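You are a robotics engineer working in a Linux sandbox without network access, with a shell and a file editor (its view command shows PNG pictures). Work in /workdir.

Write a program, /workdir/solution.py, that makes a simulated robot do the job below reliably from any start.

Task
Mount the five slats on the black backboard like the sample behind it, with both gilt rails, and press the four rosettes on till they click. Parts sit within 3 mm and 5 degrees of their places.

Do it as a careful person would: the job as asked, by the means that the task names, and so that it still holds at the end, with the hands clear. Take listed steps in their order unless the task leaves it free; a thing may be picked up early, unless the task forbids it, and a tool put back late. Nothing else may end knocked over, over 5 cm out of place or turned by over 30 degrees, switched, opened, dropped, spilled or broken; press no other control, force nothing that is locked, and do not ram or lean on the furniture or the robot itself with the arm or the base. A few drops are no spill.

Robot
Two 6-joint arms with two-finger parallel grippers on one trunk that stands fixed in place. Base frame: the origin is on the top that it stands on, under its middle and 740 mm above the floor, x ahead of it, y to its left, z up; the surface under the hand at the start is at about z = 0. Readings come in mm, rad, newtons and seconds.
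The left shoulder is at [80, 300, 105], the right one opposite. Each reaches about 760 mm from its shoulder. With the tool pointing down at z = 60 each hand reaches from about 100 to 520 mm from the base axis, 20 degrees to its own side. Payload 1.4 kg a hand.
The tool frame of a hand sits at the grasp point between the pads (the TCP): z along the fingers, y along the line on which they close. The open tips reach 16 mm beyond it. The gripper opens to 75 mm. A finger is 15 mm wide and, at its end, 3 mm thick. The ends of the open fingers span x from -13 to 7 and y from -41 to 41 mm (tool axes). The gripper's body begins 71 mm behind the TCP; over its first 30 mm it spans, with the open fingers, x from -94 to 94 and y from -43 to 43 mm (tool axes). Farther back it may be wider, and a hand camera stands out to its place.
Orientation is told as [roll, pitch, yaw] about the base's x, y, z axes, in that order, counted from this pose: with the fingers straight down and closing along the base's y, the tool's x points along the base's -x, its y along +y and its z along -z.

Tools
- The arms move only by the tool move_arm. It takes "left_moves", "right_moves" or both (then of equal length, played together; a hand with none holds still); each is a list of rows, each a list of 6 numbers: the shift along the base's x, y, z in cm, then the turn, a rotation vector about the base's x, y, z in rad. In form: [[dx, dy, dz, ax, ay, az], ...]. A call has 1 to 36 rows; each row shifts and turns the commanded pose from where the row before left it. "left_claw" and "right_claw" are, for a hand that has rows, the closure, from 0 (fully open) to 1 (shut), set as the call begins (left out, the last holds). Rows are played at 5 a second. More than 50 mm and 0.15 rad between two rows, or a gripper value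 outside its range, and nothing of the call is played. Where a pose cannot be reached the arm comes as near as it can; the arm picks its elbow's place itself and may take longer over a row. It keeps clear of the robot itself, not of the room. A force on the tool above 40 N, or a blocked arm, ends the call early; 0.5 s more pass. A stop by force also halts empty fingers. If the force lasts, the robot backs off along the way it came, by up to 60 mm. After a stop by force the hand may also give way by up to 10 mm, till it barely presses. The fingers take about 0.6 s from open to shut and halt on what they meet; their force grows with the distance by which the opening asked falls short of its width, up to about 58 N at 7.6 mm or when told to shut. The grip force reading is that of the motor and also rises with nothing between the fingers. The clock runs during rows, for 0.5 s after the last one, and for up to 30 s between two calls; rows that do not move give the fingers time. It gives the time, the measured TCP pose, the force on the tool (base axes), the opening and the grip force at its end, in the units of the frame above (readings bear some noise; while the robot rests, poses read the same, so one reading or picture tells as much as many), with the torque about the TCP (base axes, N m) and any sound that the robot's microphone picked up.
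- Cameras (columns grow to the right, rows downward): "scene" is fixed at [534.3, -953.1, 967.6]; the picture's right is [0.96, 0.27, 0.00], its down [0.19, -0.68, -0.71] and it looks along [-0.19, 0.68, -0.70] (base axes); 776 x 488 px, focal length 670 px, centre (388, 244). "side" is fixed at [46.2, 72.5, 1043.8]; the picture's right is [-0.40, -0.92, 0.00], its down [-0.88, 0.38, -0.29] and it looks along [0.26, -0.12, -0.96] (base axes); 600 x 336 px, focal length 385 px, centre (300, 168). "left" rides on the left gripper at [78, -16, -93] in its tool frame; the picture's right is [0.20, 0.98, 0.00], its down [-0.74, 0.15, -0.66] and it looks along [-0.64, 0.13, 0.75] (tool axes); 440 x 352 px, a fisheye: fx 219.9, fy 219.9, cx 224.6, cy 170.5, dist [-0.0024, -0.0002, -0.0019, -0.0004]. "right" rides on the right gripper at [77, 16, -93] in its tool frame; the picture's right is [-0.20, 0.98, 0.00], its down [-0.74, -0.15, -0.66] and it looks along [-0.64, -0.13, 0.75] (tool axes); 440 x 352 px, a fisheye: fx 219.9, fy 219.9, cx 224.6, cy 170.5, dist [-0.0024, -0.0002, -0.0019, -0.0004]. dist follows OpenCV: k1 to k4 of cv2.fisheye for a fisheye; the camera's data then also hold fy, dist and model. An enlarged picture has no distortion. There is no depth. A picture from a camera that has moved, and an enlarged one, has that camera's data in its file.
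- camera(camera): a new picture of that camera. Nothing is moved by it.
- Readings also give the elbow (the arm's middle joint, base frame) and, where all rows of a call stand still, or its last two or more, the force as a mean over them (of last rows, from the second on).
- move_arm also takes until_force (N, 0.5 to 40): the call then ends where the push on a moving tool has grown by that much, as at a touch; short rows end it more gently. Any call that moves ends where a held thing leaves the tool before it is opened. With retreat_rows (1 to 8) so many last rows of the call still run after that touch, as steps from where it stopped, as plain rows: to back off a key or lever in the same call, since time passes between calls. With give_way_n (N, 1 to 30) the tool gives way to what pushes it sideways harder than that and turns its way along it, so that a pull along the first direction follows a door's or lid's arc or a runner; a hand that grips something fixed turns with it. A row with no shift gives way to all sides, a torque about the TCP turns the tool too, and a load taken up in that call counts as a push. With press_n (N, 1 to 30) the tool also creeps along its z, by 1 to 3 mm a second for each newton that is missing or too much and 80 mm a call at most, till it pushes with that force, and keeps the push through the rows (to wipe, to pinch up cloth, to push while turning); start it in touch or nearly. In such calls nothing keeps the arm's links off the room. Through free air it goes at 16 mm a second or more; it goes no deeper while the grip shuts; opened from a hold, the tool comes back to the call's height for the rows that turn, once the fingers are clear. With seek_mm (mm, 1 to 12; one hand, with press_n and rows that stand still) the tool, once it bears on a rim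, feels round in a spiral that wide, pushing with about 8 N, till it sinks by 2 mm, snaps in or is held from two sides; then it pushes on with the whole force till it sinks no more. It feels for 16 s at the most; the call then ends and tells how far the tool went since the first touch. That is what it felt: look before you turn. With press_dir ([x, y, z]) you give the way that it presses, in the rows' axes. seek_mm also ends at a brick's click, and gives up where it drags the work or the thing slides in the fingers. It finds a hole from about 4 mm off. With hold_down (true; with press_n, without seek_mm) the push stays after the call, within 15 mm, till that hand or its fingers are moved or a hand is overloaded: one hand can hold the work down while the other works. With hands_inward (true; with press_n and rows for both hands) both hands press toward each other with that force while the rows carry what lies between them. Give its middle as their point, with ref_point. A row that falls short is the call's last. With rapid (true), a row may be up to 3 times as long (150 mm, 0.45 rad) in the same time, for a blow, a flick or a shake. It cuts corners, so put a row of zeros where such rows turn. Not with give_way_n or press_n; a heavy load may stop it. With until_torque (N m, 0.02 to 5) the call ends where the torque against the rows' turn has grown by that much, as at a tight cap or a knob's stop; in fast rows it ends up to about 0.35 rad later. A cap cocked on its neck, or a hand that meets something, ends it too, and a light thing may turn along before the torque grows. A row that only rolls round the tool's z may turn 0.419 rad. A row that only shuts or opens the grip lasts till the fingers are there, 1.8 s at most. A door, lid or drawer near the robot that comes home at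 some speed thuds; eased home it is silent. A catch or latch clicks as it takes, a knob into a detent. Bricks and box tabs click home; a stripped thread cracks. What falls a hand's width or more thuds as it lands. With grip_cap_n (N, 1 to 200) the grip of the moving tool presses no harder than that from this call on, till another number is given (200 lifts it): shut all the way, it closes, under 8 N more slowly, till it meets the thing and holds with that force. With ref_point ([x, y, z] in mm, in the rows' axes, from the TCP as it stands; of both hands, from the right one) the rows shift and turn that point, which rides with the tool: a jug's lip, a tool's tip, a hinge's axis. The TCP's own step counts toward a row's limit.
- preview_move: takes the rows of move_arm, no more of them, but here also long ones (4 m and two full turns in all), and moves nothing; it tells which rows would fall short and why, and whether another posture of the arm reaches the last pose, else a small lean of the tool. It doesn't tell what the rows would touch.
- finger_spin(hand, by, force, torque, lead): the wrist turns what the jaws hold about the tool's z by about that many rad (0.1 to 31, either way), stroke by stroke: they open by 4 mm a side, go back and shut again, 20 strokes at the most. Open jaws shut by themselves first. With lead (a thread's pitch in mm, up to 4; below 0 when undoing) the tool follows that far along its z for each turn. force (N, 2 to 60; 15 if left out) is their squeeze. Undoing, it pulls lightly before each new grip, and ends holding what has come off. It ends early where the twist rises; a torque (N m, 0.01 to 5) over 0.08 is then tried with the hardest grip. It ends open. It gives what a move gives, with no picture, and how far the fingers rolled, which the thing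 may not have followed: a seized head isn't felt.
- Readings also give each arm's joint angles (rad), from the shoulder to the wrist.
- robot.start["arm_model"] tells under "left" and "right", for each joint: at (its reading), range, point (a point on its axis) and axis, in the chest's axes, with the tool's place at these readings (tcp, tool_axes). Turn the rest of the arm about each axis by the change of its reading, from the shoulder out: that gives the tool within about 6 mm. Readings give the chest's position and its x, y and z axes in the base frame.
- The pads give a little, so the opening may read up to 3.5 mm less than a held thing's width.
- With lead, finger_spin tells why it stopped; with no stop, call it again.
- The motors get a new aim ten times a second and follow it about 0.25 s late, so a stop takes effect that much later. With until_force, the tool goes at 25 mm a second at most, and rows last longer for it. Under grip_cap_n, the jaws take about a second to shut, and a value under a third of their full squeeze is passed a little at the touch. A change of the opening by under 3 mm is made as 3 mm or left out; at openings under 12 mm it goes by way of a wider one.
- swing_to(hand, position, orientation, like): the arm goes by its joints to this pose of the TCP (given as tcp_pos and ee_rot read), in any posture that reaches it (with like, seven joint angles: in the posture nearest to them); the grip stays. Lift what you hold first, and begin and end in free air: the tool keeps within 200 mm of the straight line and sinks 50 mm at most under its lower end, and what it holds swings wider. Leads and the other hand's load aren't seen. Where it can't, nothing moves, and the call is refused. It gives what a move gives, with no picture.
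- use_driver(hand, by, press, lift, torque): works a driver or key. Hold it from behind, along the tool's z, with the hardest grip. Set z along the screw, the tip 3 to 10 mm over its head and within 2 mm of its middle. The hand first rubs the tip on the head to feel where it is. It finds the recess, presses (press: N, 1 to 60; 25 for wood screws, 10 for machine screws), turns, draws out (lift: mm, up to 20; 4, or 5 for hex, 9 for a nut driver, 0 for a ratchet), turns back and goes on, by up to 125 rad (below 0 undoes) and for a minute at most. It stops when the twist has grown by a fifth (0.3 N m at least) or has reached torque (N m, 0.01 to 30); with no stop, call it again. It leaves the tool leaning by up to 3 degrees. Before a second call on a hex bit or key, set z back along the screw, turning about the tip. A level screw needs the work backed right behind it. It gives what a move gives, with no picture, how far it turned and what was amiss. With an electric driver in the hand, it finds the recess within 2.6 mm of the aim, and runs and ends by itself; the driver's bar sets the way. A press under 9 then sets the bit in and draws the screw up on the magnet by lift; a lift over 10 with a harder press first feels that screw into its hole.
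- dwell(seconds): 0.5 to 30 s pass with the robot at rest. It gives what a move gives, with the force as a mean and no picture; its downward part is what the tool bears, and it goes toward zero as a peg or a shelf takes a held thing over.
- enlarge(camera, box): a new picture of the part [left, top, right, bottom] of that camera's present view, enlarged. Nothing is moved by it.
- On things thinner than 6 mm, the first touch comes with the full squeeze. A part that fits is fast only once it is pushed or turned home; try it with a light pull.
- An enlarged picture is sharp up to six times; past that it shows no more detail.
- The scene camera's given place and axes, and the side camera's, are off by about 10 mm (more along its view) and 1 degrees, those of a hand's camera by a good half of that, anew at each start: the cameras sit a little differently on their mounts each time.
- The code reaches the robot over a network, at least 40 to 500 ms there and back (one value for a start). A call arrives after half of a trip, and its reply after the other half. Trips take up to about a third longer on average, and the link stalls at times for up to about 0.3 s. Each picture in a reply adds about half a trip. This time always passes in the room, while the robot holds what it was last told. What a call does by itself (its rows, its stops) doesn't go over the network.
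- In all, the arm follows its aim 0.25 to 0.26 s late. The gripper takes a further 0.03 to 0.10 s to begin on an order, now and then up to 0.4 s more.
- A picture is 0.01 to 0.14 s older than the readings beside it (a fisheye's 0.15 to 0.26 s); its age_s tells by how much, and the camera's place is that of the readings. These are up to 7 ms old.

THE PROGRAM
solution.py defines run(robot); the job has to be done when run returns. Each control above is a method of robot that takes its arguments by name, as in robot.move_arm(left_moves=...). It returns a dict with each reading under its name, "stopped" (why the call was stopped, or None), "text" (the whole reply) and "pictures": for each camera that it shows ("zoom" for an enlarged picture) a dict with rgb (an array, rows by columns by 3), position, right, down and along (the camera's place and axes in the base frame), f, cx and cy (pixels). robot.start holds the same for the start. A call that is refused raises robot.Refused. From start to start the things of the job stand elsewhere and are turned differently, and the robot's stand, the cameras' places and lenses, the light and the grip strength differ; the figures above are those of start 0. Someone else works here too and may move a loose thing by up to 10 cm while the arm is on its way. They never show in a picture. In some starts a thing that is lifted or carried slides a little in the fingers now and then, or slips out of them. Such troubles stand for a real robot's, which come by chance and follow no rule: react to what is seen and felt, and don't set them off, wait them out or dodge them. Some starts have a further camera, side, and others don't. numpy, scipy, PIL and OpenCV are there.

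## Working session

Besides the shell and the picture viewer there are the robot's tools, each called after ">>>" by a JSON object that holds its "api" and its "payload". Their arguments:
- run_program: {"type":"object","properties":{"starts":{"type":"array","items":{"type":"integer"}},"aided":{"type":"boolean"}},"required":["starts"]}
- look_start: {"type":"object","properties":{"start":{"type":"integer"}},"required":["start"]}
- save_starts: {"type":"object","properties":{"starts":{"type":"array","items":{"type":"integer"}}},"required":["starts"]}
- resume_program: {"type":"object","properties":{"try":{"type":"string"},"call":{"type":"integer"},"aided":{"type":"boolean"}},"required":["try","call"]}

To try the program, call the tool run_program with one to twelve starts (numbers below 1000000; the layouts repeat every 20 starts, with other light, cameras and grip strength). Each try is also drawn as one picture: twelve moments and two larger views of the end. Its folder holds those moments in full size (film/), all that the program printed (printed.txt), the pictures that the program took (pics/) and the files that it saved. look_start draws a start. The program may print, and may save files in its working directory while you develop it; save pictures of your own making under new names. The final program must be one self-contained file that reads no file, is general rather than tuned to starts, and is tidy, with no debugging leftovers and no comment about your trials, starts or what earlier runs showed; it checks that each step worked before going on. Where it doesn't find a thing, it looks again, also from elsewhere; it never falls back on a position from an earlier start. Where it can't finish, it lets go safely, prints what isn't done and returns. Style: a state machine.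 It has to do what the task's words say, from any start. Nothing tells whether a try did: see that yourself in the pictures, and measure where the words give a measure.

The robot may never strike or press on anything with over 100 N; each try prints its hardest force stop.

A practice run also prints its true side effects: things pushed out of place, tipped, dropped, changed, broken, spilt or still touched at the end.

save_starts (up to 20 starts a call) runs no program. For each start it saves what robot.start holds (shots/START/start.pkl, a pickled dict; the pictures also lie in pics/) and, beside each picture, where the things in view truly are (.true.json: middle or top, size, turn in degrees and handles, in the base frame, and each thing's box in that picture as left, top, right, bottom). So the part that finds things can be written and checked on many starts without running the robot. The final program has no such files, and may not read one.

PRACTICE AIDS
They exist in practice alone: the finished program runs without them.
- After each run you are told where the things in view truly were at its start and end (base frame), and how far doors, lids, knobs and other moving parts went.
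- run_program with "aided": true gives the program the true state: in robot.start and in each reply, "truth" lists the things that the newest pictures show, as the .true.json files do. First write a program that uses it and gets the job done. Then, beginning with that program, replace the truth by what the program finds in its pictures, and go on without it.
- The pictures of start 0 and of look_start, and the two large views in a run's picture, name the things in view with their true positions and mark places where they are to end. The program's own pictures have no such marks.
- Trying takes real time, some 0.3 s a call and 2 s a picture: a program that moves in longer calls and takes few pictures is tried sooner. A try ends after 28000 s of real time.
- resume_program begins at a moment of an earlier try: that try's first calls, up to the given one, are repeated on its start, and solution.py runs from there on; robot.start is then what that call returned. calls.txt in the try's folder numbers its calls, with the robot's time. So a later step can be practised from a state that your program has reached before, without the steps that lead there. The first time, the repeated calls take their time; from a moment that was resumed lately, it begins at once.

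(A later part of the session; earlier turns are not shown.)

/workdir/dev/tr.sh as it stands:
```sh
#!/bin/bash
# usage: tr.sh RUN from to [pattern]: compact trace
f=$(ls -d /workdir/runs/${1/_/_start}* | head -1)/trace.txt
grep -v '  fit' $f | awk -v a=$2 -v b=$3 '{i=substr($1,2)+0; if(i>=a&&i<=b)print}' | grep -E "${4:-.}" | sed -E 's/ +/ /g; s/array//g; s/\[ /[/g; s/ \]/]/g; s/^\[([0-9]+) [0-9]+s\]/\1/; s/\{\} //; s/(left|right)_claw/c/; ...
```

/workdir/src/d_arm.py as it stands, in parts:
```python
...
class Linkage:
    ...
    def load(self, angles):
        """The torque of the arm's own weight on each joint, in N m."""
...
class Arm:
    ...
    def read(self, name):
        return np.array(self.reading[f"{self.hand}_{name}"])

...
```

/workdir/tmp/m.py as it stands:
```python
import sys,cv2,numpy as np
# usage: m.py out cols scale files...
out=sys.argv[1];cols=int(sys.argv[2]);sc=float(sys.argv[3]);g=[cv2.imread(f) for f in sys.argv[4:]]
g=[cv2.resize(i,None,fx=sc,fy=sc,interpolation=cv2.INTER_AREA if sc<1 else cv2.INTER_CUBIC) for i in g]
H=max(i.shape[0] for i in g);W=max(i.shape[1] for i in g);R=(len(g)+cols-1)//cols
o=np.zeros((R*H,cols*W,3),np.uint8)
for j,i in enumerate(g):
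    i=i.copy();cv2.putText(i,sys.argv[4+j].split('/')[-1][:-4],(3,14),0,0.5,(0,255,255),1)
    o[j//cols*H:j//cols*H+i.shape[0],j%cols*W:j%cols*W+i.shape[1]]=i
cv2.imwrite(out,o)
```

>>> {"api": "run_program", "payload": {"starts": [100,124,145,166,189,212]}}

```text
start 100: the program ran to its end; ended at 1050 s after 522 calls; force stops 0; side effects: none; picture: runs/020_start100/film.png
truly, at the start (base frame, mm): small red slat middle [317.0, -336.0, 6.0], turned -104.0 degrees; small blue slat middle [337.0, 212.0, 6.0], turned -89.0 degrees; small purple slat middle [267.0, -232.0, 6.0], turned -91.0 degrees; small green slat middle [233.0, 364.0, 6.0], turned -82.0 degrees; small orange slat middle [333.0, 279.0, 6.0], turned -88.0 degrees; gilt rail middle [501.0, 207.0, 6.0], turned -90.0 degrees; gilt rail middle [487.0, -235.0, 6.0], turned -89.0 degrees; red rosette middle [458.0, 292.0, 9.0], turned 106.0 degrees; red rosette middle [567.0, 257.0, 9.0], turned 118.0 degrees; red rosette middle [600.0, -219.0, 9.0], turned 73.0 degrees; red rosette middle [537.0, -351.0, 9.0], turned 88.0 degrees; medium butterfly key middle [369.0, -427.0, 11.0], turned -86.0 degrees; brass thumb nut middle [464.0, -428.0, 8.0], turned 90.0 degrees; large butterfly key middle [264.0, -427.0, 11.0], turned -95.0 degrees; brass thumb nut middle [464.0, -491.0, 8.0], turned 90.0 degrees; pale batten middle [314.0, -493.0, 9.0], turned -89.0 degrees
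truly, at the end (base frame, mm): small red slat middle [315.0, 96.0, 26.0], turned -90.0 degrees; small blue slat middle [321.0, 43.0, 26.0], turned -89.0 degrees; small purple slat middle [326.0, -12.0, 26.0], turned -90.0 degrees; small green slat middle [321.0, -65.0, 26.0], turned -90.0 degrees; small orange slat middle [316.0, -120.0, 26.0], turned -90.0 degrees; gilt rail middle [248.0, -12.0, 38.0], turned -90.0 degrees; gilt rail middle [515.0, -171.0, 6.0], turned -85.0 degrees; red rosette middle [458.0, 292.0, 9.0], turned 106.0 degrees; red rosette middle [567.0, 257.0, 9.0], turned 118.0 degrees; red rosette middle [600.0, -219.0, 9.0], turned 73.0 degrees; red rosette middle [537.0, -351.0, 9.0], turned 88.0 degrees; large butterfly key middle [264.0, -427.0, 11.0], turned -95.0 degrees; medium butterfly key middle [369.0, -427.0, 11.0], turned -86.0 degrees; pale batten middle [314.0, -493.0, 9.0], turned -89.0 degrees; brass thumb nut middle [464.0, -428.0, 8.0], turned 90.0 degrees; brass thumb nut middle [464.0, -491.0, 8.0], turned 90.0 degrees
Not done: a gilt rail is not mounted.
Not done: a rosette is not mounted.
Not done: a rosette is not mounted.
Not done: a rosette is not mounted.
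Not done: a rosette is not mounted.

start 124: the program ran to its end; ended at 1083 s after 428 calls; force stops 0; side effects: none; picture: runs/020_start124/film.png
truly, at the start (base frame, mm): small red slat middle [335.0, -380.0, 6.0], turned -94.0 degrees; small blue slat middle [252.0, 145.0, 6.0], turned -94.0 degrees; small purple slat middle [352.0, -280.0, 6.0], turned -91.0 degrees; small green slat middle [263.0, 307.0, 6.0], turned -95.0 degrees; small orange slat middle [222.0, 225.0, 6.0], turned -87.0 degrees; gilt rail middle [477.0, 125.0, 6.0], turned -90.0 degrees; gilt rail middle [484.0, -248.0, 6.0], turned -90.0 degrees; red rosette middle [603.0, 154.0, 9.0], turned -62.0 degrees; red rosette middle [615.0, 210.0, 9.0], turned 115.0 degrees; red rosette middle [557.0, -279.0, 9.0], turned 91.0 degrees; red rosette middle [614.0, -261.0, 9.0], turned 121.0 degrees; medium butterfly key middle [369.0, -477.0, 11.0], turned -86.0 degrees; brass thumb nut middle [464.0, -478.0, 8.0], turned 90.0 degrees; large butterfly key middle [264.0, -477.0, 11.0], turned -95.0 degrees; black backboard middle [329.0, -62.0, 29.0], turned -90.0 degrees; brass thumb nut middle [464.0, -541.0, 8.0], turned 90.0 degrees
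truly, at the end (base frame, mm): small red slat middle [316.0, 47.0, 26.0], turned -90.0 degrees; small blue slat middle [322.0, -8.0, 26.0], turned -90.0 degrees; small purple slat middle [327.0, -62.0, 26.0], turned -90.0 degrees; small green slat middle [322.0, -116.0, 26.0], turned -89.0 degrees; small orange slat middle [317.0, -170.0, 26.0], turned -90.0 degrees; gilt rail middle [250.0, -62.0, 38.0], turned -90.0 degrees; gilt rail middle [344.0, -63.0, 38.0], turned -90.0 degrees; red rosette middle [249.0, 86.0, 53.0], turned -61.0 degrees; red rosette middle [344.0, -210.0, 53.0], turned 70.0 degrees; red rosette middle [344.0, 86.0, 53.0], turned 150.0 degrees; red rosette middle [249.0, -210.0, 53.0], turned 122.0 degrees; large butterfly key middle [264.0, -477.0, 11.0], turned -95.0 degrees; medium butterfly key middle [369.0, -477.0, 11.0], turned -86.0 degrees; pale batten middle [314.0, -543.0, 9.0], turned -89.0 degrees; brass thumb nut middle [464.0, -478.0, 8.0], turned 90.0 degrees; brass thumb nut middle [464.0, -541.0, 8.0], turned 90.0 degrees

start 145: the program ran to its end; ended at 1014 s after 440 calls; force stops 0; side effects: none; picture: runs/020_start145/film.png
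truly, at the start (base frame, mm): small red slat middle [260.0, -332.0, 6.0], turned -101.0 degrees; small blue slat middle [316.0, 217.0, 6.0], turned -91.0 degrees; small purple slat middle [340.0, -231.0, 6.0], turned -93.0 degrees; small green slat middle [311.0, 373.0, 6.0], turned -86.0 degrees; small orange slat middle [342.0, 295.0, 6.0], turned -93.0 degrees; gilt rail middle [494.0, 176.0, 6.0], turned -90.0 degrees; gilt rail middle [486.0, -223.0, 6.0], turned -96.0 degrees; red rosette middle [622.0, 206.0, 9.0], turned 112.0 degrees; red rosette middle [557.0, 274.0, 9.0], turned 112.0 degrees; red rosette middle [559.0, -223.0, 9.0], turned 119.0 degrees; red rosette middle [632.0, -232.0, 9.0], turned 161.0 degrees; medium butterfly key middle [369.0, -427.0, 11.0], turned -86.0 degrees; brass thumb nut middle [464.0, -428.0, 8.0], turned 90.0 degrees; large butterfly key middle [264.0, -427.0, 11.0], turned -95.0 degrees; brass thumb nut middle [464.0, -491.0, 8.0], turned 90.0 degrees; pale batten middle [314.0, -493.0, 9.0], turned -89.0 degrees
truly, at the end (base frame, mm): small red slat middle [316.0, 96.0, 26.0], turned -90.0 degrees; small blue slat middle [322.0, 42.0, 26.0], turned -90.0 degrees; small purple slat middle [327.0, -12.0, 26.0], turned -90.0 degrees; small green slat middle [323.0, -66.0, 26.0], turned -90.0 degrees; small orange slat middle [317.0, -120.0, 26.0], turned -90.0 degrees; gilt rail middle [344.0, -12.0, 38.0], turned -90.0 degrees; gilt rail middle [249.0, -13.0, 38.0], turned -90.0 degrees; red rosette middle [343.0, 136.0, 53.0], turned 110.0 degrees; red rosette middle [249.0, -160.0, 53.0], turned 36.0 degrees; red rosette middle [344.0, -160.0, 53.0], turned -60.0 degrees; red rosette middle [248.0, 136.0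, 53.0], turned -121.0 degrees; large butterfly key middle [264.0, -427.0, 11.0], turned -95.0 degrees; medium butterfly key middle [369.0, -427.0, 11.0], turned -86.0 degrees; pale batten middle [314.0, -493.0, 9.0], turned -89.0 degrees; brass thumb nut middle [464.0, -428.0, 8.0], turned 90.0 degrees; brass thumb nut middle [464.0, -491.0, 8.0], turned 90.0 degrees

start 166: the program ran to its end; ended at 31 s after 11 calls; force stops 0; side effects: none; picture: runs/020_start166/film.png
truly, at the start (base frame, mm): small red slat middle [283.0, -384.0, 6.0], turned -90.0 degrees; small blue slat middle [290.0, 159.0, 6.0], turned -92.0 degrees; small purple slat middle [270.0, -286.0, 6.0], turned -86.0 degrees; small green slat middle [310.0, 317.0, 6.0], turned -89.0 degrees; small orange slat middle [320.0, 246.0, 6.0], turned -90.0 degrees; gilt rail middle [475.0, 158.0, 6.0], turned -88.0 degrees; gilt rail middle [486.0, -230.0, 6.0], turned -88.0 degrees; red rosette middle [553.0, 195.0, 9.0], turned 36.0 degrees; red rosette middle [552.0, 258.0, 9.0], turned -27.0 degrees; red rosette middle [576.0, -274.0, 9.0], turned 80.0 degrees; red rosette middle [441.0, -293.0, 9.0], turned 111.0 degrees; medium butterfly key middle [369.0, -477.0, 11.0], turned -86.0 degrees; brass thumb nut middle [464.0, -478.0, 8.0], turned 90.0 degrees; large butterfly key middle [264.0, -477.0, 11.0], turned -95.0 degrees; black backboard middle [329.0, -62.0, 29.0], turned -90.0 degrees; brass thumb nut middle [464.0, -541.0, 8.0], turned 90.0 degrees
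truly, at the end (base frame, mm): small red slat middle [283.0, -384.0, 6.0], turned -90.0 degrees; small blue slat middle [290.0, 159.0, 6.0], turned -92.0 degrees; small purple slat middle [270.0, -286.0, 6.0], turned -86.0 degrees; small green slat middle [310.0, 317.0, 6.0], turned -89.0 degrees; small orange slat middle [320.0, 246.0, 6.0], turned -90.0 degrees; gilt rail middle [475.0, 158.0, 6.0], turned -88.0 degrees; gilt rail middle [486.0, -230.0, 6.0], turned -88.0 degrees; red rosette middle [553.0, 195.0, 9.0], turned 36.0 degrees; red rosette middle [552.0, 258.0, 9.0], turned -27.0 degrees; red rosette middle [576.0, -274.0, 9.0], turned 80.0 degrees; red rosette middle [441.0, -293.0, 9.0], turned 111.0 degrees; medium butterfly key middle [369.0, -477.0, 11.0], turned -86.0 degrees; brass thumb nut middle [464.0, -478.0, 8.0], turned 90.0 degrees; large butterfly key middle [264.0, -477.0, 11.0], turned -95.0 degrees; black backboard middle [329.0, -62.0, 29.0], turned -90.0 degrees; brass thumb nut middle [464.0, -541.0, 8.0], turned 90.0 degrees
The left hand's camera could not find the backboard.
Not done: nothing is mounted.

start 189: the program ran to its end; ended at 1053 s after 492 calls; force stops 0; side effects: none; picture: runs/020_start189/film.png
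truly, at the start (base frame, mm): small red slat middle [244.0, -192.0, 6.0], turned -84.0 degrees; small blue slat middle [262.0, 306.0, 6.0], turned -95.0 degrees; small purple slat middle [364.0, -121.0, 6.0], turned -93.0 degrees; small green slat middle [288.0, 474.0, 6.0], turned -93.0 degrees; small orange slat middle [352.0, 386.0, 6.0], turned -90.0 degrees; gilt rail middle [505.0, 292.0, 6.0], turned -88.0 degrees; gilt rail middle [495.0, -83.0, 6.0], turned -90.0 degrees; red rosette middle [618.0, 306.0, 9.0], turned -172.0 degrees; red rosette middle [551.0, 390.0, 9.0], turned 88.0 degrees; red rosette middle [621.0, -134.0, 9.0], turned 83.0 degrees; red rosette middle [589.0, -231.0, 9.0], turned 89.0 degrees; medium butterfly key middle [369.0, -327.0, 11.0], turned -86.0 degrees; brass thumb nut middle [464.0, -328.0, 8.0], turned 90.0 degrees; brass thumb nut middle [464.0, -391.0, 8.0], turned 90.0 degrees; pale batten middle [314.0, -393.0, 9.0], turned -89.0 degrees; large butterfly key middle [264.0, -327.0, 11.0], turned -95.0 degrees
truly, at the end (base frame, mm): small red slat middle [317.0, 196.0, 26.0], turned -90.0 degrees; small blue slat middle [323.0, 142.0, 26.0], turned -90.0 degrees; small purple slat middle [327.0, 88.0, 26.0], turned -90.0 degrees; small green slat middle [323.0, 34.0, 26.0], turned -90.0 degrees; small orange slat middle [317.0, -20.0, 26.0], turned -90.0 degrees; gilt rail middle [344.0, 88.0, 38.0], turned -90.0 degrees; gilt rail middle [249.0, 87.0, 38.0], turned -90.0 degrees; red rosette middle [249.0, 236.0, 53.0], turned -171.0 degrees; red rosette middle [344.0, -60.0, 53.0], turned 28.0 degrees; red rosette middle [344.0, 236.0, 53.0], turned -128.0 degrees; large butterfly key middle [264.0, -327.0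, 11.0], turned -95.0 degrees; medium butterfly key middle [369.0, -327.0, 11.0], turned -86.0 degrees; pale batten middle [314.0, -393.0, 9.0], turned -89.0 degrees; brass thumb nut middle [464.0, -328.0, 8.0], turned 90.0 degrees; brass thumb nut middle [464.0, -391.0, 8.0], turned 90.0 degrees; thick white washer middle [474.0, -453.0, 4.0], turned 90.0 degrees

start 212: the program ran to its end; ended at 866 s after 388 calls; force stops 0; side effects: none; picture: runs/020_start212/film.png
truly, at the start (base frame, mm): small red slat middle [236.0, -227.0, 6.0], turned -80.0 degrees; small blue slat middle [267.0, 304.0, 6.0], turned -85.0 degrees; small purple slat middle [284.0, -138.0, 6.0], turned -95.0 degrees; small green slat middle [308.0, 465.0, 6.0], turned -82.0 degrees; small orange slat middle [378.0, 383.0, 6.0], turned -83.0 degrees; gilt rail middle [497.0, 266.0, 6.0], turned -90.0 degrees; gilt rail middle [491.0, -69.0, 6.0], turned -83.0 degrees; red rosette middle [564.0, 290.0, 9.0], turned 65.0 degrees; red rosette middle [449.0, 293.0, 9.0], turned 86.0 degrees; red rosette middle [588.0, -158.0, 9.0], turned 73.0 degrees; red rosette middle [562.0, -212.0, 9.0], turned 90.0 degrees; medium butterfly key middle [369.0, -327.0, 11.0], turned -86.0 degrees; brass thumb nut middle [464.0, -328.0, 8.0], turned 90.0 degrees; brass thumb nut middle [464.0, -391.0, 8.0], turned 90.0 degrees; pale batten middle [314.0, -393.0, 9.0], turned -89.0 degrees; large butterfly key middle [264.0, -327.0, 11.0], turned -95.0 degrees
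truly, at the end (base frame, mm): small red slat middle [317.0, 196.0, 26.0], turned -90.0 degrees; small blue slat middle [323.0, 142.0, 26.0], turned -90.0 degrees; small purple slat middle [327.0, 88.0, 26.0], turned -90.0 degrees; small green slat middle [323.0, 34.0, 26.0], turned -90.0 degrees; small orange slat middle [316.0, -20.0, 26.0], turned -90.0 degrees; gilt rail middle [250.0, 89.0, 38.0], turned -90.0 degrees; gilt rail middle [344.0, 88.0, 38.0], turned -90.0 degrees; red rosette middle [249.0, 236.0, 53.0], turned 63.0 degrees; red rosette middle [344.0, 236.0, 53.0], turned -4.0 degrees; red rosette middle [249.0, -60.0, 53.0], turned 75.0 degrees; red rosette middle [344.0, -60.0, 53.0], turned 90.0 degrees; large butterfly key middle [264.0, -327.0, 11.0], turned -95.0 degrees; medium butterfly key middle [369.0, -327.0, 11.0], turned -86.0 degrees; pale batten middle [314.0, -393.0, 9.0], turned -89.0 degrees; brass thumb nut middle [464.0, -328.0, 8.0], turned 90.0 degrees; brass thumb nut middle [464.0, -391.0, 8.0], turned 90.0 degrees
```

```bash
cd /workdir && dev/sum.sh 020_100 | cut -c1-260; W=200 dev/tr.sh 020_166 0 20; ls runs/020_start166/pics runs/020_start166/ov; for s in 124 145 189 212; do echo == $s; dev/sum.sh 020_$s | cut -c1-200; done
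```

```text
 SURVEY [red, blue, purple, green, orange] [243.57 -3.17 0. 0. 0. 0. ] B? f81 f92 f87 f77 f83 f86 f81 f100 f99 f99 f94
58 red R(7,-320 y-12 l20)->(0,108 y0) c2.3: Ap G C Al... Lo. Re!
76 orange L(25,294 y0 l20)->(0,-108 y0) c3.5: Ap G C Al...... Lo. Re!
101 blue L(26,228 y0 l-0)->(0,54 y0) c3.1: Ap G C Al.. Lo. Re!
119 green L(-48,379 y6 l10)->(0,-54 y0) c10.3: Ap G C Al... Lo. Re!
138 purple R(-52,-219 y0 l-0)->(0,0 y0) c5.6: Ap G C Al.. Lo. Re!
155 INSPECT.....
159 gilt R(191,-304 y90 l-0)->(-48,0 y90) c1.9: Ap G?
169 gilt R(202,-294 y91 l-0)->(-48,0 y90) c4.0: Ap G?
179 gilt R(206,-321 y91 l-0)->(-48,0 y90) c4.5: Ap? SEARCH f48 f79
188 gilt R(208,-272 y93 l10)->(-48,0 y90) c4.6: Ap G C Al? C Al?.?r. Lo Re
217 gilt R(205,-287 y92 l-0)->(-48,0 y90) c4.5: Ap G?
227 gilt L(212,301 y-90 l-0)->(-48,0 y-90) c1.7: Ap G C Al... Lo. Re!
264 gilt R(204,-262 y92 l10)->(48,0 y90) c5.4: Ap G C Al? C Al?.?. Lo Re
294 gilt R(206,-275 y92 l20)->(48,0 y90) c6.0: Ap G C Al? C Al?.?. Lo Re
323 gilt R(210,-292 y93 l10)->(48,0 y90) c6.5: Ap G C Al? C Al?.?.?. Lo Re
356 gilt R(210,-266 y93 l20)->(48,0 y90) c7.6: Ap G C Al? C Al.?. Lo Re
385 gilt R(213,-276 y94 l10)->(48,0 y90) c10.1: Ap G C Al? C Al?.?. Lo Re
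417 gilt R(214,-272 y94 l-0)->(48,0 y90) c10.6: Ap G?
427 gilt R(216,-287 y94 l-0)->(48,0 y90) c11.5: Ap G?
437 gilt R(214,-263 y95 l10)->(48,0 y90) c11.5: Ap G C Al? C Al?.?. Lo Re
466 gilt R(218,-290 y95 l20)->(48,0 y90) c11.8: Ap G C Al?r C{ w 14.7 F None right hand out of reach, approached as far as the arm can: row 7 (row 7: jo}{ w 14.7 F None right hand out of reach, approached as far as the arm can: row 3 (row 3: jo}{ w 14.7 F None
519 FINISH end 1050s
0 SURVEY 
1 mv l 3 {'c': 0.0} [398.3, 296.7, 112.2] w 75.0 F [0.2, 0.0, 0.1] 
2 mv r 3 {'c': 0.0} [398.6, -296.4, 118.8] w 75.0 F [0.2, 0.2, -0.0] 
3 mv l 30 {'c': 0.0} [250.5, 21.3, 109.2] w 75.0 F [0.2, 0.0, -0.1] 
4 board False [0. 0. 0.] [0. 0. -0.]
5 mv l 22 {'c': 0.0} [280.8, -30.2, 102.1] w 75.0 F [-1.6, 2.7, -1.5] 
6 board False [0. 0. 0.] [-0. 0. -0.]
7 mv l 24 {'c': 0.0} [280.0, 99.9, 109.9] w 75.0 F [-0.4, -0.1, 0.2] 
8 board False [0. 0. 0.] [-0. -0. 0.]
9 mv l 22 {'c': 0.0} [200.0, 59.1, 108.1] w 75.0 F [0.6, -0.6, 0.4] 
10 board False [0. 0. 0.] [-0. 0. 0.]
11 mv l 11 [296.2, 300.7, 108.6] w 75.0 F [-2.9, -0.2, -1.1] 
11 FINISH 
runs/020_start166/ov:

runs/020_start166/pics:
000_left.json
000_left.png
000_right.json
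000_right.png
000_scene.json
000_scene.png
000_side.json
000_side.png
005_left.json
005_left.png
008_left.json
008_left.png
011_left.json
011_left.png
014_left.json
014_left.png
== 124
 SURVEY [red, blue, purple, green, orange] [242.59 3.22 0. 0. 0. -0.34] f87 f82 f81 f79 f73 f89 f85 f100 f97 f97 f86
56 red R(25,-319 y-6 l20)->(0,108 y0) c2.3: Ap G C Al.. Lo. Re!
72 orange L(-87,289 y6 l10)->(0,27 y0)~ c1.1: Ap G C Al.. Lo Re
90 orange R(8,29 y0 l20)->(0,-108 y0) c2.2: Ap G C Al.. Lo. Re!
109 blue L(-30,209 y-6 l10)->(0,54 y0) c10.0: Ap G C Al.. Lo. Re!
126 green L(-35,369 y-6 l20)->(0,-54 y0) c9.8: Ap G C{ w 38.9 F None left hand out of reach, approached as far as the arm can: row 2 (row 2: the} Al.. Lo. Re!
144 purple R(35,-219 y0 l-0)->(0,0 y0) c3.4: Ap G C Al..... Lo. Re!
169 INSPECT.....
173 gilt L(182,275 y-90 l10)->(-48,0 y-90) c1.1: Ap G C Al... Lo. Re!
208 gilt R(188,-264 y90 l-0)->(48,0 y90) c0.3: Ap G C Al... Lo. Re!
245 INSPECT..
249 rosette R(253,-217 y0 l20)->(48,148 y60) c2.5: Ap G C Al.. Lo<snap> Re!
272 rosette L(300,229 y-60 l37)->(110,235 y-15)~ c3.7: Ap G C Al.. Lo Re
295 rosette L(111,234 y45 l-0)->(-48,148 y0) c0.1: Ap G C Al.. Lo<snap> Re!
318 rosette L(310,276 y0 l30)->(195,0 y-45)~ c3.0: Ap G C Al.. Lo Re
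340 rosette R(188,1 y0 l20)->(48,-148 y-0) c2.0: Ap G C Al... Lo<snap> Re!
367 rosette R(309,-211 y60 l44)->(110,-235 y0)~ c4.4: Ap
370 rosette R(313,-205 y60 l44)->(110,-235 y0)~ c10.9: Ap G C Al.r. Lo Re
390 rosette R(113,-235 y-60 l0)->(-48,-148 y0) c0.1: Ap G C Al.... Lo<snap> Re!
419 INSPECT?..?.?.
427 FINISH end 1083s
== 145
 SURVEY [red, blue, purple, green, orange] [242.92 -0.43 0. 0. 0. -0.34] B? f87 f90 f84 f79 f78 f98 f85 f98 f97 f87 f51
58 red R(-46,-317 y-12 l-0)->(0,-81 y0)~ c0.1: Ap G C Al.. Lo Re
74 red L(8,-82 y-0 l20)->(0,108 y0) c2.2: Ap G C Al... Lo. Re!
94 orange L(31,309 y0 l20)->(0,-108 y0) c2.4: Ap G C Al.... Lo. Re!
116 blue L(5,231 y0 l-0)->(0,54 y0) c3.1: Ap G C Al.... Lo. Re!
136 green L(-3,385 y6 l10)->(0,-54 y0) c4.5: Ap G C Al.... Lo. Re!
157 purple R(23,-217 y-6 l-0)->(0,0 y0) c3.6: Ap G C Al...... Lo. Re!
182 INSPECT.....
186 gilt R(183,-291 y84 l-0)->(-48,0 y90) c0.1: Ap G C Al.... Lo. Re!
222 gilt L(200,267 y-90 l-0)->(48,0 y-90) c0.2: Ap G C Al... Lo. Re!
259 INSPECT..
262 rosette L(256,288 y0 l20)->(-48,-148 y-75) c2.0: Ap G C Al.... Lo<snap> Re!
288 rosette R(261,-219 y60 l37)->(170,-260 y0)~ c3.7: Ap G C Alr.r. Lo Rer
308 rosette R(170,-261 y90 l0)->(48,-148 y-30) c0.1: Ap G C Al.. Lo<snap> Re!
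332 rosette L(321,223 y0 l30)->(110,235 y-15)~ c3.5: Ap G C Al.. Lo Re
358 rosette L(112,234 y-15 l0)->(48,148 y0) c0.1: Ap G C Al... Lo<snap> Re!
381 rosette R(324,-224 y0 l30)->(170,-260 y0)~ c3.5: Ap G C Alr.r. Lo Rer
404 rosette R(165,-260 y0 l20)->(-48,148 y75) c2.0: Ap G C Al... Lo. Pr<snap> Re!
431 INSPECT?.?.?..
439 FINISH end 1014s
== 189
 SURVEY [red, blue, purple, green, orange] [243.06 -1.49 0. 0. 0. -0.07]{ w 74.9 F None right hand out of reach, approached as far as the arm can: row 14 (row 14: } f87 f89 f84 f76 f78 f93 f87 f100 f1
56 red R(-66,-281 y6 l10)->(0,-81 y0)~ c1.1: Ap G C Al... Lo Re
72 red L(8,-81 y-0 l20)->(0,108 y0) c2.2: Ap G C Al... Lo. Re!
91 orange L(40,297 y0 l20)->(0,-108 y0) c2.3: Ap G C Al.... Lo. Re!
111 blue L(-49,221 y-6 l-0)->(0,54 y0) c5.2: Ap G C Al..... Lo. Re!
133 green L(-22,386 y-6 l-0)->(0,-54 y0) c3.1: Ap G C Al..... Lo. Re!
156 purple L(40,-211 y-6 l20)->(0,0 y0) c6.4: Ap G C Al..... Lo. Re!
180 INSPECT.....
183 gilt R(191,-258 y90 l20)->(-48,0 y90) c2.1: Ap G C Al.. Lo. Re!
220 gilt L(208,279 y-87 l-0)->(48,0 y-90) c0.1: Ap G C Al..... Lo. Re
265 gilt L(50,80 y-89 l-0)->(48,0 y-90) c0.1: Ap G C Al.... Lo. Re!
301 INSPECT..
304 rosette L(252,297 y0 l10)->(48,-148 y-60) c1.0: Ap G C Al.. Lo<snap> Re!
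327 rosette R(272,-322 y0 l20)->(-48,-148 y0) c2.1: Ap
331 rosette R(287,-324 y-0 l20)->(-48,-148 y0) c2.1: Ap G C Al.. Lo<snap> Re!
358 rosette R(321,-232 y60 l37)->(195,0 y75)~ c5.4: Ap? SEARCH f72
362 rosette R(319,-237 y60 l37)->(195,0 y75)~ c3.8: Ap? SEARCH f53{ w 74.9 F None right hand out of reach, approached as far as the arm can: row 15 (row 15: } f53 f53 f53 f53 f53 f53 f53 f53 f53 f53 f
405 rosette R(320,-230 y15 l37)->(195,0 y75)~ c4.3: Ap G C Al... Lo Re
431 rosette L(195,4 y-90 l10)->(48,148 y0) c1.0: Ap G C Al... Lo<snap> Re!
456 rosette L(314,217 y0 l20)->(-48,148 y0) c2.9: Ap G C Al.... Lo<snap> Re!
484 INSPECT.?..?.
491 FINISH end 1053s
== 212
 SURVEY [red, blue, purple, green, orange] [241.77 1.19 0. 0. 0. -0.17] f82 f84 f84 f80 f84 f94 f78 f100 f99 f97 f97
56 red R(-70,-319 y12 l-0)->(0,-81 y0)~ c0.1: Ap G C Al.. Lo Re
70 red L(8,-81 y-0 l20)->(0,108 y0) c2.2: Ap G C Al.. Lo. Re!
87 orange L(67,295 y6 l20)->(0,-108 y0) c2.2: Ap G C Al.. Lo. Re!
106 blue L(-46,217 y6 l-0)->(0,54 y0) c3.5: Ap G C Al.. Lo. Re!
124 green L(-4,376 y6 l-0)->(0,-54 y0) c3.1: Ap G C Al.... Lo. Re!
145 purple R(-36,-226 y-6 l10)->(0,0 y0) c5.1: Ap G C Al..... Lo. Re!
168 INSPECT.....
172 gilt L(200,255 y-90 l-0)->(-48,0 y-90) c2.0: Ap G C Al...... Lo. Re!
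220 gilt R(207,-242 y99 l20)->(48,0 y90) c2.1: Ap G C Al.... Lo. Re!
261 INSPECT..
265 rosette R(259,-304 y0 l20)->(48,-148 y0) c2.1: Ap G C Al... Lo<snap> Re!
291 rosette L(151,204 y90 l-0)->(48,148 y-0) c0.0: Ap G C Al.. Lo<snap> Re!
312 rosette L(263,209 y-75 l44)->(110,235 y-0)~ c5.0: Ap G C Al... Lo Re
335 rosette L(112,235 y75 l0)->(-48,148 y0) c0.0: Ap G C Al.... Lo<snap> Re!
361 rosette R(284,-248 y0 l20)->(-48,-148 y0) c2.1: Ap G C Al.. Lo<snap> Re!
384 INSPECT....
387 FINISH end 866s
```

```bash
cd /workdir && W=200 dev/tr.sh 020_100 159 226 | grep -v -E 'register|plan'; cd runs/020_start166/pics && python ../../../tmp/m.py /workdir/tmp/a.png 2 1.5 005_left.png 008_left.png 011_left.png 014_left.png
```

```text
159 measure red slat [-0.2 108.1 19.8 -0. 0.0 -0.1] d [-0.2 0.1 -0.1 -0. 0.0 -0.2] paint 89 sup [96]
159 misses [-0.2 0.3 -0.1 -0.2 -0.0 -0.2]
159 measure orange slat [0.1 -107.7 20.2 -0.0 0.0 0.0] d [0.1 0.2 0.2 -0.0 0.0 -0.0] paint 97 sup [94]
159 misses [0.1 0.3 0.2 0.1 0.1 0.2]
159 measure blue slat [0.5 53.8 19.9 0. -0.0 -0.1] d [0.5 -0.1 -0.0 0. -0.0 -0.1] paint 88 sup [95]
159 misses [0.5 -0.0 -0.0 0.5 -0.2 -0.]
159 measure green slat [-0.7 -52.9 20.3 -0.0 -0.0 -0.0] d [-0.7 1.0 0.3 -0.0 -0.0 -0.1] paint 84 sup [94]
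159 misses [-0.7 1.1 0.3 -0.7 0.9 0.3]
159 measure purple slat [0.3 -0.2 19.9 0.0 -0.0 -0.3] d [0.3 -0.2 -0.1 0.0 -0.0 -0.2] paint 74 sup [98]
159 misses [0.3 -0.0 -0.1 0.3 -0.4 -0.0]
159 CHOOSE purple slat
159 APPROACH gilt rail
160 mv l 14 [295.2, 393.5, 102.7] w 75.0 F [-1.1, -0.7, -0.8] 
161 mv r 25 {'c': 0.6} [486.3, -314.7, 47.9] w 27.0 F [-4.4, -0.1, -0.9] 
164 measure gilt rail [200.9 -224.7 -0.7 -0.0 0.0 91.2] d [-1.4 -9.8 -0.7 -0.0 0.0 1.2] paint 69 sup [47, 47]
164 note gilt rail loose
164 GRASP gilt rail
165 mv r 25 [505.3, -318.1, 14.5] w 27.0 F [0.1, -0.0, -0.0] 
168 measure gilt rail None d None paint None sup [16, 16]
169 mv r 8 [492.0, -317.1, 44.3] w 27.0 F [4.0, 0.0, 0.5] 
169 CHOOSE gilt rail
169 APPROACH gilt rail
170 mv r 7 [438.0, -317.3, 84.0] w 27.0 F [3.3, -0.1, 0.7] 
171 mv r 8 {'c': 0.6} [496.8, -302.8, 46.3] w 27.0 F [-0.8, 0.2, -0.0] 
174 measure gilt rail [203.0 -224.7 -0.9 -0.0 0.0 91.4] d [0.0 -2.1 -0.2 -0.0 0.0 0.1] paint 72 sup [43, 44]
174 note gilt rail loose
174 GRASP gilt rail
175 mv r 24 [504.6, -305.3, 15.8] w 27.0 F [1.5, 0.1, 0.4] 
178 measure gilt rail None d None paint None sup [22, 22]
179 mv r 7 [498.9, -304.6, 42.8] w 27.0 F [2.5, -0.1, -0.4] 
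179 CHOOSE gilt rail
179 APPROACH gilt rail
180 mv r 7 [439.9, -304.3, 87.2] w 27.0 F [3.6, 0.0, 0.7] 
181 mv r 8 {'c': 0.6} [501.1, -329.3, 47.4] w 27.0 F [-3.8, 0.1, -0.8] 
184 measure gilt rail None d None paint None sup [33, 35]
184 SEARCH gilt rail
185 find gilt rail [204.5 -315.0 0. 0. 0. 90.] likeness=48
186 mv r 7 [437.6, -330.0, 80.6] w 27.0 F [4.4, -0.0, 0.6] 
187 mv r 24 {'c': 0.0} [512.9, -312.7, 101.2] w 74.6 F [4.5, -0.2, 1.5] 
188 find gilt rail [203.4 -189.3 0. 0. 0. 93.] likeness=79
188 CHOOSE gilt rail
188 APPROACH gilt rail
189 mv r 7 [431.8, -310.9, 91.2] w 74.6 F [-0.6, 0.6, -1.1] 
190 mv r 24 {'c': 0.6} [511.9, -288.2, 56.5] w 26.6 F [-3.6, 0.4, -1.1] 
193 measure gilt rail [201.6 -190.0 0.2 -0. 0.0 91.5] d [-0.6 1.7 0.2 -0. 0.0 -1.4] paint 79 sup [59, 59]
193 note gilt rail loose
193 GRASP gilt rail
194 mv r 25 [502.8, -283.6, 16.4] w 26.6 F [0.8, 0.1, 0.6] 
197 measure gilt rail [201.3 -190.4 -0.2 -0.0 0. 91.6] d [-0.3 0.3 -0.4 -0.0 -0.0 0.1] paint 86 sup [47, 48]
198 mv r 3 {'c': 1.0} [503.5, -283.8, 15.1] w 14.9 F [2.7, -0.1, 0.7] 
198 CARRY gilt rail
199 mv r 7 [437.7, -287.6, 81.6] w 14.9 F [3.3, 0.1, 0.0] 
200 mv r 32 [250.6, -102.2, 86.9] w 14.9 F [-0.3, -0.4, -0.7] 
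200 ALIGN gilt rail
203 measure gilt rail None d None paint None sup [26, 23]
203 CARRY gilt rail
204 mv r 34 [503.1, -286.0, 46.2] w 14.9 F [2.9, 0.2, 0.2] 
204 ALIGN gilt rail
207 measure gilt rail None d None paint None sup [26, 26]
207 misses [0.5 -3.9 20.4 1.2 -3.9 21.8]
208 mv r 21 [503.4, -282.1, 26.1] w 14.9 F [-1.3, -0.3, -0.8] 
211 measure gilt rail None d None paint None sup [30, 28]
211 misses [1.2 1.8 -0.6 1.2 1.8 -0.6]
211 LOWER gilt rail
212 mv r 23 [502.4, -283.9, 16.4] w 14.9 F [-0.3, -0.3, -0.3] 
212 RELEASE gilt rail
213 mv r 3 {'c': 0.6} [502.2, -283.7, 15.7] w 23.8 F [2.1, 0.0, 0.3] 
214 mv r 6 [502.1, -285.4, 40.7] w 23.8 F [-3.3, 0.3, -1.9] 
217 measure gilt rail [201.1 -190.8 0.0 -0. 0.0 92.2] d [-0.4 0.2 0.2 0.0 0.0 0.5] paint 86 sup [57, 57, 58]
217 note gilt rail loose
217 CHOOSE gilt rail
217 APPROACH gilt rail
218 mv r 7 [440.3, -286.8, 86.0] w 23.8 F [3.9, -0.4, 0.9] 
219 mv r 9 {'c': 0.6} [499.8, -296.3, 49.0] w 26.9 F [-3.5, 0.1, -0.8] 
222 measure gilt rail [201.3 -190.8 0.2 -0. 0.0 92.3] d [0.0 -0.2 0.1 0. 0.0 0.1] paint 87 sup [46, 46]
222 note gilt rail loose
222 GRASP gilt rail
223 mv r 24 [503.6, -300.1, 15.0] w 26.9 F [-1.2, -0.2, -0.4] 
226 measure gilt rail None d None paint None sup [29, 29]
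```

View /workdir/tmp/a.png

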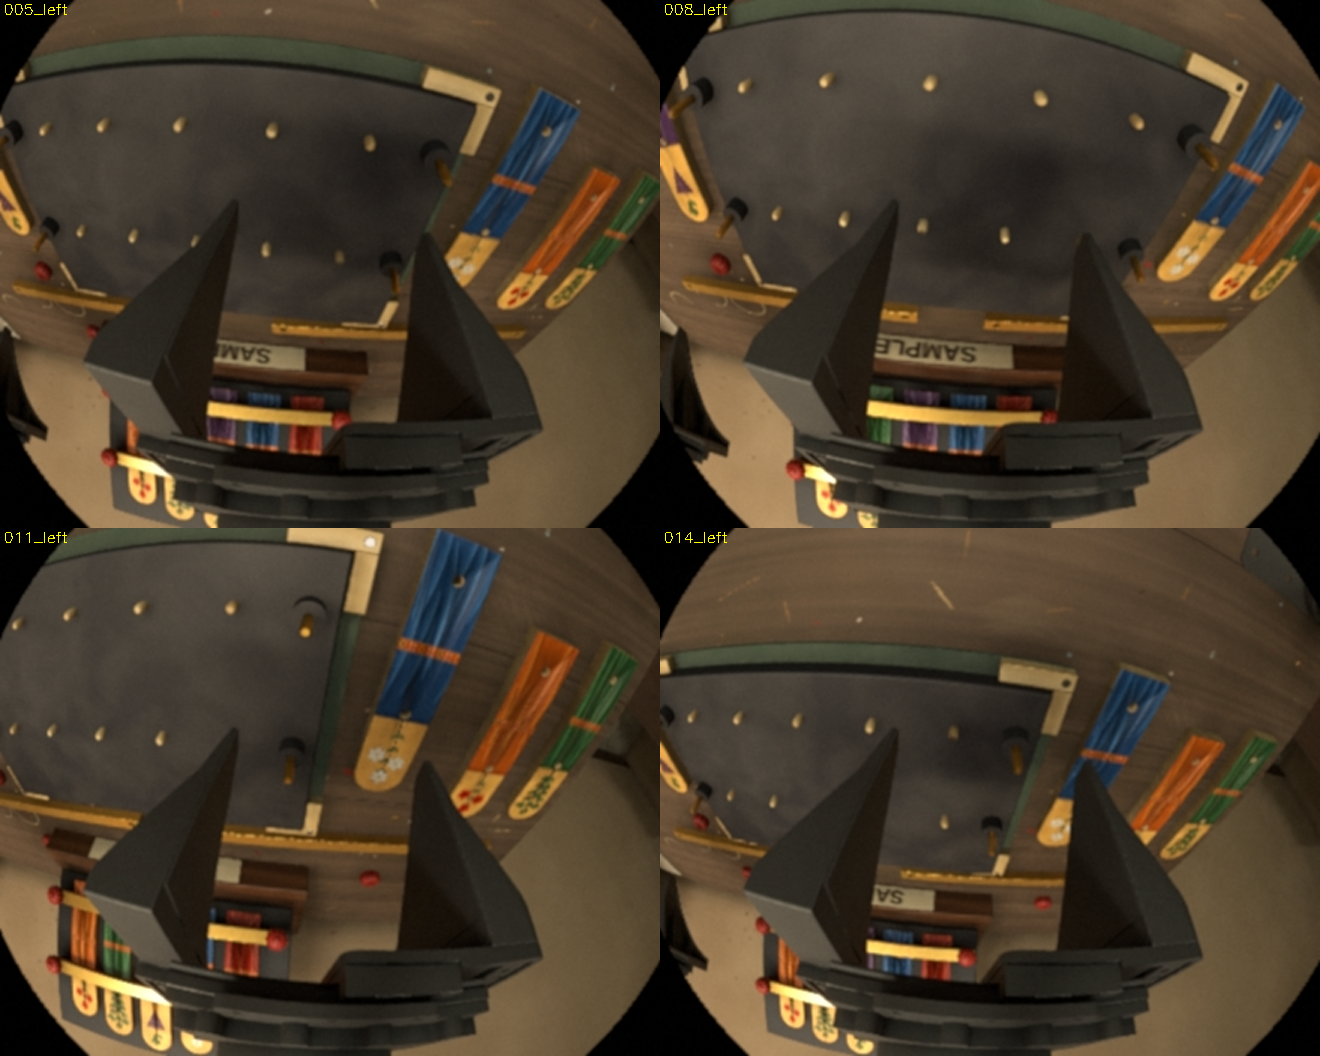

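```bash
cd /workdir && cd runs/020_start100/ov && python ../../../tmp/m.py /workdir/tmp/a.png 1 0.6 $(ls 168_* | head -1) $(ls 203_* | head -1)
```

```text
(no output)
```

View /workdir/tmp/a.png

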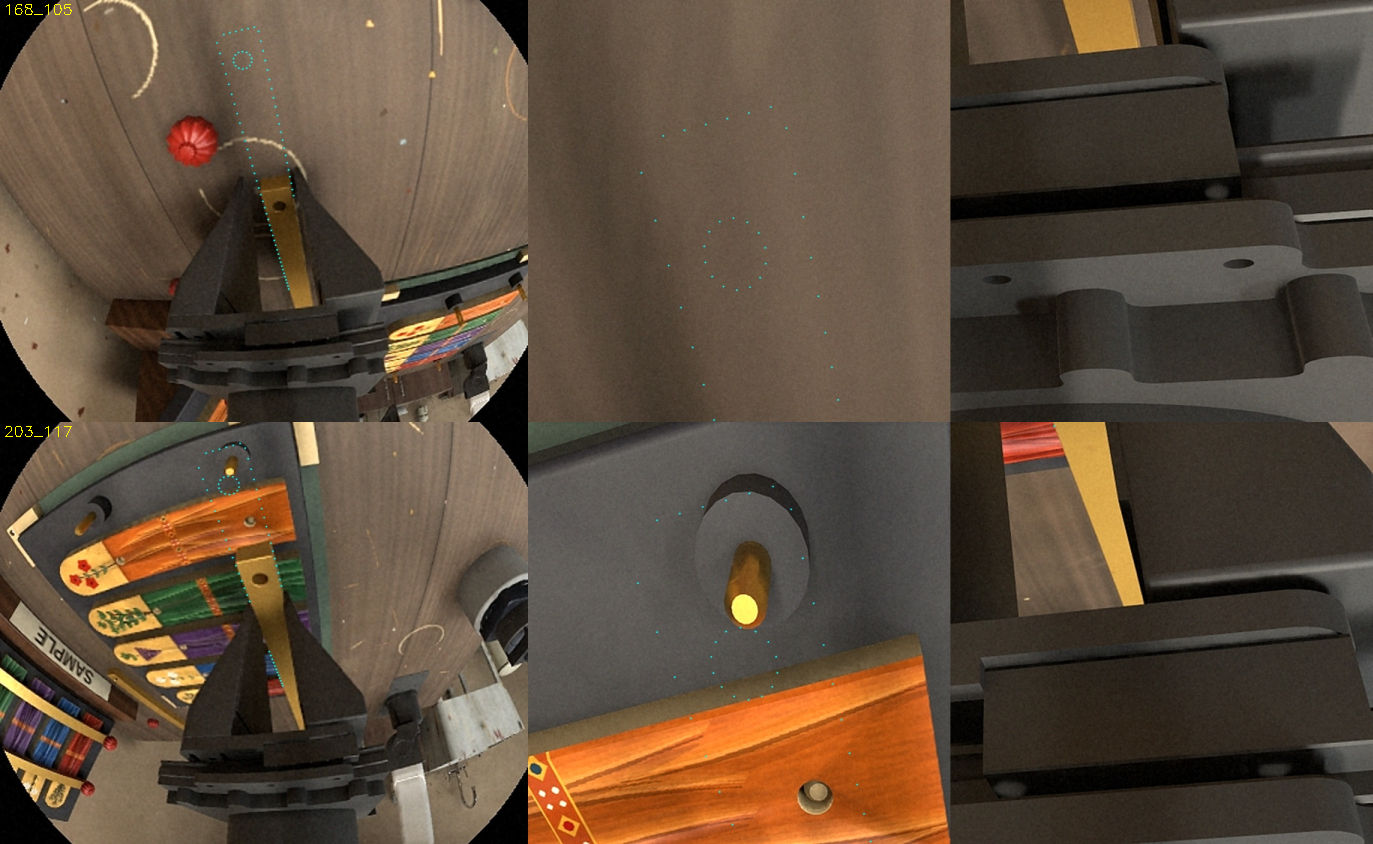

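```bash
cd /workdir && cat > tmp/wb.py <<'E'
exec(open('/workdir/dev/off.py').read())
import json
def pic(f):
    d=json.load(open(f[:-4]+'.json'));d['rgb']=cv2.imread(f)[...,::-1];return d
print(json.load(open('runs/020_start166/pics/005_left.json')).keys())
for d in sorted(glob.glob('runs/01[89]_*')+glob.glob('runs/020_*')):
    for h in('left','right'):
        fs=sorted(glob.glob(d+f'/pics/*_{h}.png'))
        if len(fs)<2: continue
        out=[]
        for f in fs[:2]:
            im=cv2.imread(f)[...,::-1].astype(float)
            body=im[300:335,170:280].reshape(-1,3).mean(0);out.append(body)
        sm=cv2.blur(im,(5,5))[70:130,150:260].reshape(-1,3);board=np.median(sm,axis=0)
        r=lambda c:np.array([c[1],c[0]/c[1]*100,c[2]/c[1]*100]).round().astype(int)
        print(d[5:],h[0],'body0',r(out[0]),'body1',r(out[1]),'board',r(board),'board/body',(r(board)-r(out[1]))[1:])
E
python tmp/wb.py
```

```text
dict_keys(['position', 'right', 'down', 'along', 'f', 'cx', 'cy', 'fy', 'dist', 'model', 'age_s'])
018_start1 l body0 [ 40 107  95] body1 [ 40 104  97] board [ 61 107 101] board/body [3 4]
018_start1 r body0 [ 28 102  91] body1 [34 98 95] board [ 48 101  99] board/body [3 4]
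018_start3 l body0 [43 99 99] body1 [ 44  96 102] board [ 61 101 102] board/body [5 0]
018_start3 r body0 [ 32 103  96] body1 [ 30  98 103] board [ 67 100 102] board/body [ 2 -1]
019_start11 l body0 [ 29 107  93] body1 [ 29 104 101] board [ 47 100 105] board/body [-4  4]
019_start11 r body0 [ 24 106  94] body1 [ 30 101  98] board [ 44 104  99] board/body [3 1]
019_start13 l body0 [ 41 105  97] body1 [ 48 103  99] board [ 59 105 101] board/body [2 2]
019_start13 r body0 [ 28 108  94] body1 [ 37 102  99] board [ 47 105 100] board/body [3 1]
019_start15 l body0 [ 30 110  88] body1 [ 33 108  92] board [ 62 109  95] board/body [1 3]
019_start15 r body0 [ 27 116  88] body1 [ 32 109  94] board [ 51 111  95] board/body [2 1]
019_start2 l body0 [ 25 107  94] body1 [ 27 104  99] board [ 54 102 102] board/body [-2  3]
019_start2 r body0 [ 22 111  89] body1 [ 31 102  95] board [ 64 105  97] board/body [3 2]
019_start7 l body0 [ 36 102  99] body1 [ 36 100 101] board [ 50 102 105] board/body [2 4]
019_start7 r body0 [25 99 98] body1 [ 29  93 104] board [ 54  95 102] board/body [ 2 -2]
019_start8 l body0 [ 23 110  92] body1 [ 37 105  96] board [ 53 108  98] board/body [3 2]
019_start8 r body0 [ 32 106  89] body1 [ 32 100 103] board [ 57  99 101] board/body [-1 -2]
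020_start100 l body0 [ 29 113  88] body1 [ 31 110  90] board [ 52 111  94] board/body [1 4]
020_start100 r body0 [ 38 104  92] body1 [ 37 102  95] board [ 53 103  97] board/body [1 2]
020_start124 l body0 [ 26 105  89] body1 [ 32 102  94] board [ 59 103 100] board/body [1 6]
020_start124 r body0 [ 31 111  87] body1 [ 30 106  90] board [ 52 110  95] board/body [4 5]
020_start145 l body0 [ 25 114  88] body1 [ 28 109  92] board [ 47 109  99] board/body [0 7]
020_start145 r body0 [ 23 115  85] body1 [ 20 103  94] board [ 44 108  98] board/body [5 4]
020_start166 l body0 [ 27 114  76] body1 [ 30 115  79] board [ 45 112  86] board/body [-3  7]
020_start189 l body0 [ 28 106  96] body1 [ 40 107  92] board [ 68 101 104] board/body [-6 12]
020_start189 r body0 [ 22 111  93] body1 [ 30 102 100] board [ 54 105 100] board/body [3 0]
020_start212 l body0 [23 99 96] body1 [ 21  95 101] board [ 44  98 103] board/body [3 2]
020_start212 r body0 [ 26 106  89] body1 [ 24 103  95] board [ 44  98 102] board/body [-5  7]
```

```bash
cd /workdir && cat > tmp/wb2.py <<'E'
exec(open('/workdir/dev/off.py').read())
allm=[]
for d in sorted(glob.glob('runs/01[89]_*')+glob.glob('runs/020_*')):
    for h in('left','right'):
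        fs=sorted(glob.glob(d+f'/pics/*_{h}.png'))
        if len(fs)<2: continue
        ms=[]
        for f in fs[1:5]:
            im=cv2.GaussianBlur(cv2.imread(f)[...,::-1].astype('f4'),(0,0),0.6)
            w=im[110:335,130:320].reshape(-1,3)+1;ms.append(np.median(w/w[:,1:2],axis=0)[[0,2]]*100)
        allm.append(ms[0]);print(d[5:],h[0],np.round(ms).astype(int).tolist())
print(np.mean(allm,0),np.std(allm,0))
E
python tmp/wb2.py; for s in 100 145; do W=120 dev/tr.sh 020_$s 0 50 'board False'; done
```

```text
018_start1 l [[108, 97], [110, 95], [110, 95], [114, 90]]
018_start1 r [[103, 94], [103, 94], [104, 94], [106, 88]]
018_start3 l [[102, 101], [103, 99], [103, 99], [107, 92]]
018_start3 r [[101, 102], [101, 102], [103, 97], [103, 100]]
019_start11 l [[103, 101], [106, 97], [106, 97], [111, 86]]
019_start11 r [[106, 97], [106, 97], [109, 93], [108, 94]]
019_start13 l [[107, 100], [110, 96], [109, 98], [114, 90]]
019_start13 r [[108, 97], [108, 96], [109, 96], [112, 90]]
019_start15 l [[110, 93], [114, 86], [113, 90], [117, 81]]
019_start15 r [[115, 90], [115, 91], [115, 91], [121, 83]]
019_start2 l [[105, 98], [106, 97], [107, 95], [108, 94]]
019_start2 r [[108, 93], [109, 91], [109, 92], [114, 83]]
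019_start7 l [[103, 102], [106, 99], [105, 100], [108, 94]]
019_start7 r [[97, 101], [97, 101], [98, 103], [101, 94]]
019_start8 l [[110, 95], [112, 93], [112, 93], [116, 85]]
019_start8 r [[101, 98], [105, 88], [107, 88], [110, 84]]
020_start100 l [[113, 91], [117, 87], [116, 87], [123, 79]]
020_start100 r [[105, 95], [105, 96], [108, 92], [108, 93]]
020_start124 l [[104, 95], [106, 92], [106, 93], [110, 82]]
020_start124 r [[111, 90], [114, 84], [114, 86], [121, 77]]
020_start145 l [[111, 94], [114, 88], [114, 89], [119, 80]]
020_start145 r [[109, 94], [109, 94], [112, 88], [113, 90]]
020_start166 l [[114, 80], [114, 82], [125, 70], [114, 79]]
020_start189 l [[102, 102], [106, 98], [106, 98], [111, 87]]
020_start189 r [[108, 98], [109, 97], [110, 97], [116, 88]]
020_start212 l [[100, 100], [102, 96], [101, 98], [106, 86]]
020_start212 r [[104, 90], [102, 94], [104, 94], [109, 85]]
[106.28  95.85] [4.4 4.9]
32 board False [0. 0. 0.] [0. 0. 0.]
32 board False [0. 0. 0.] [-0. -0. -0.]
```

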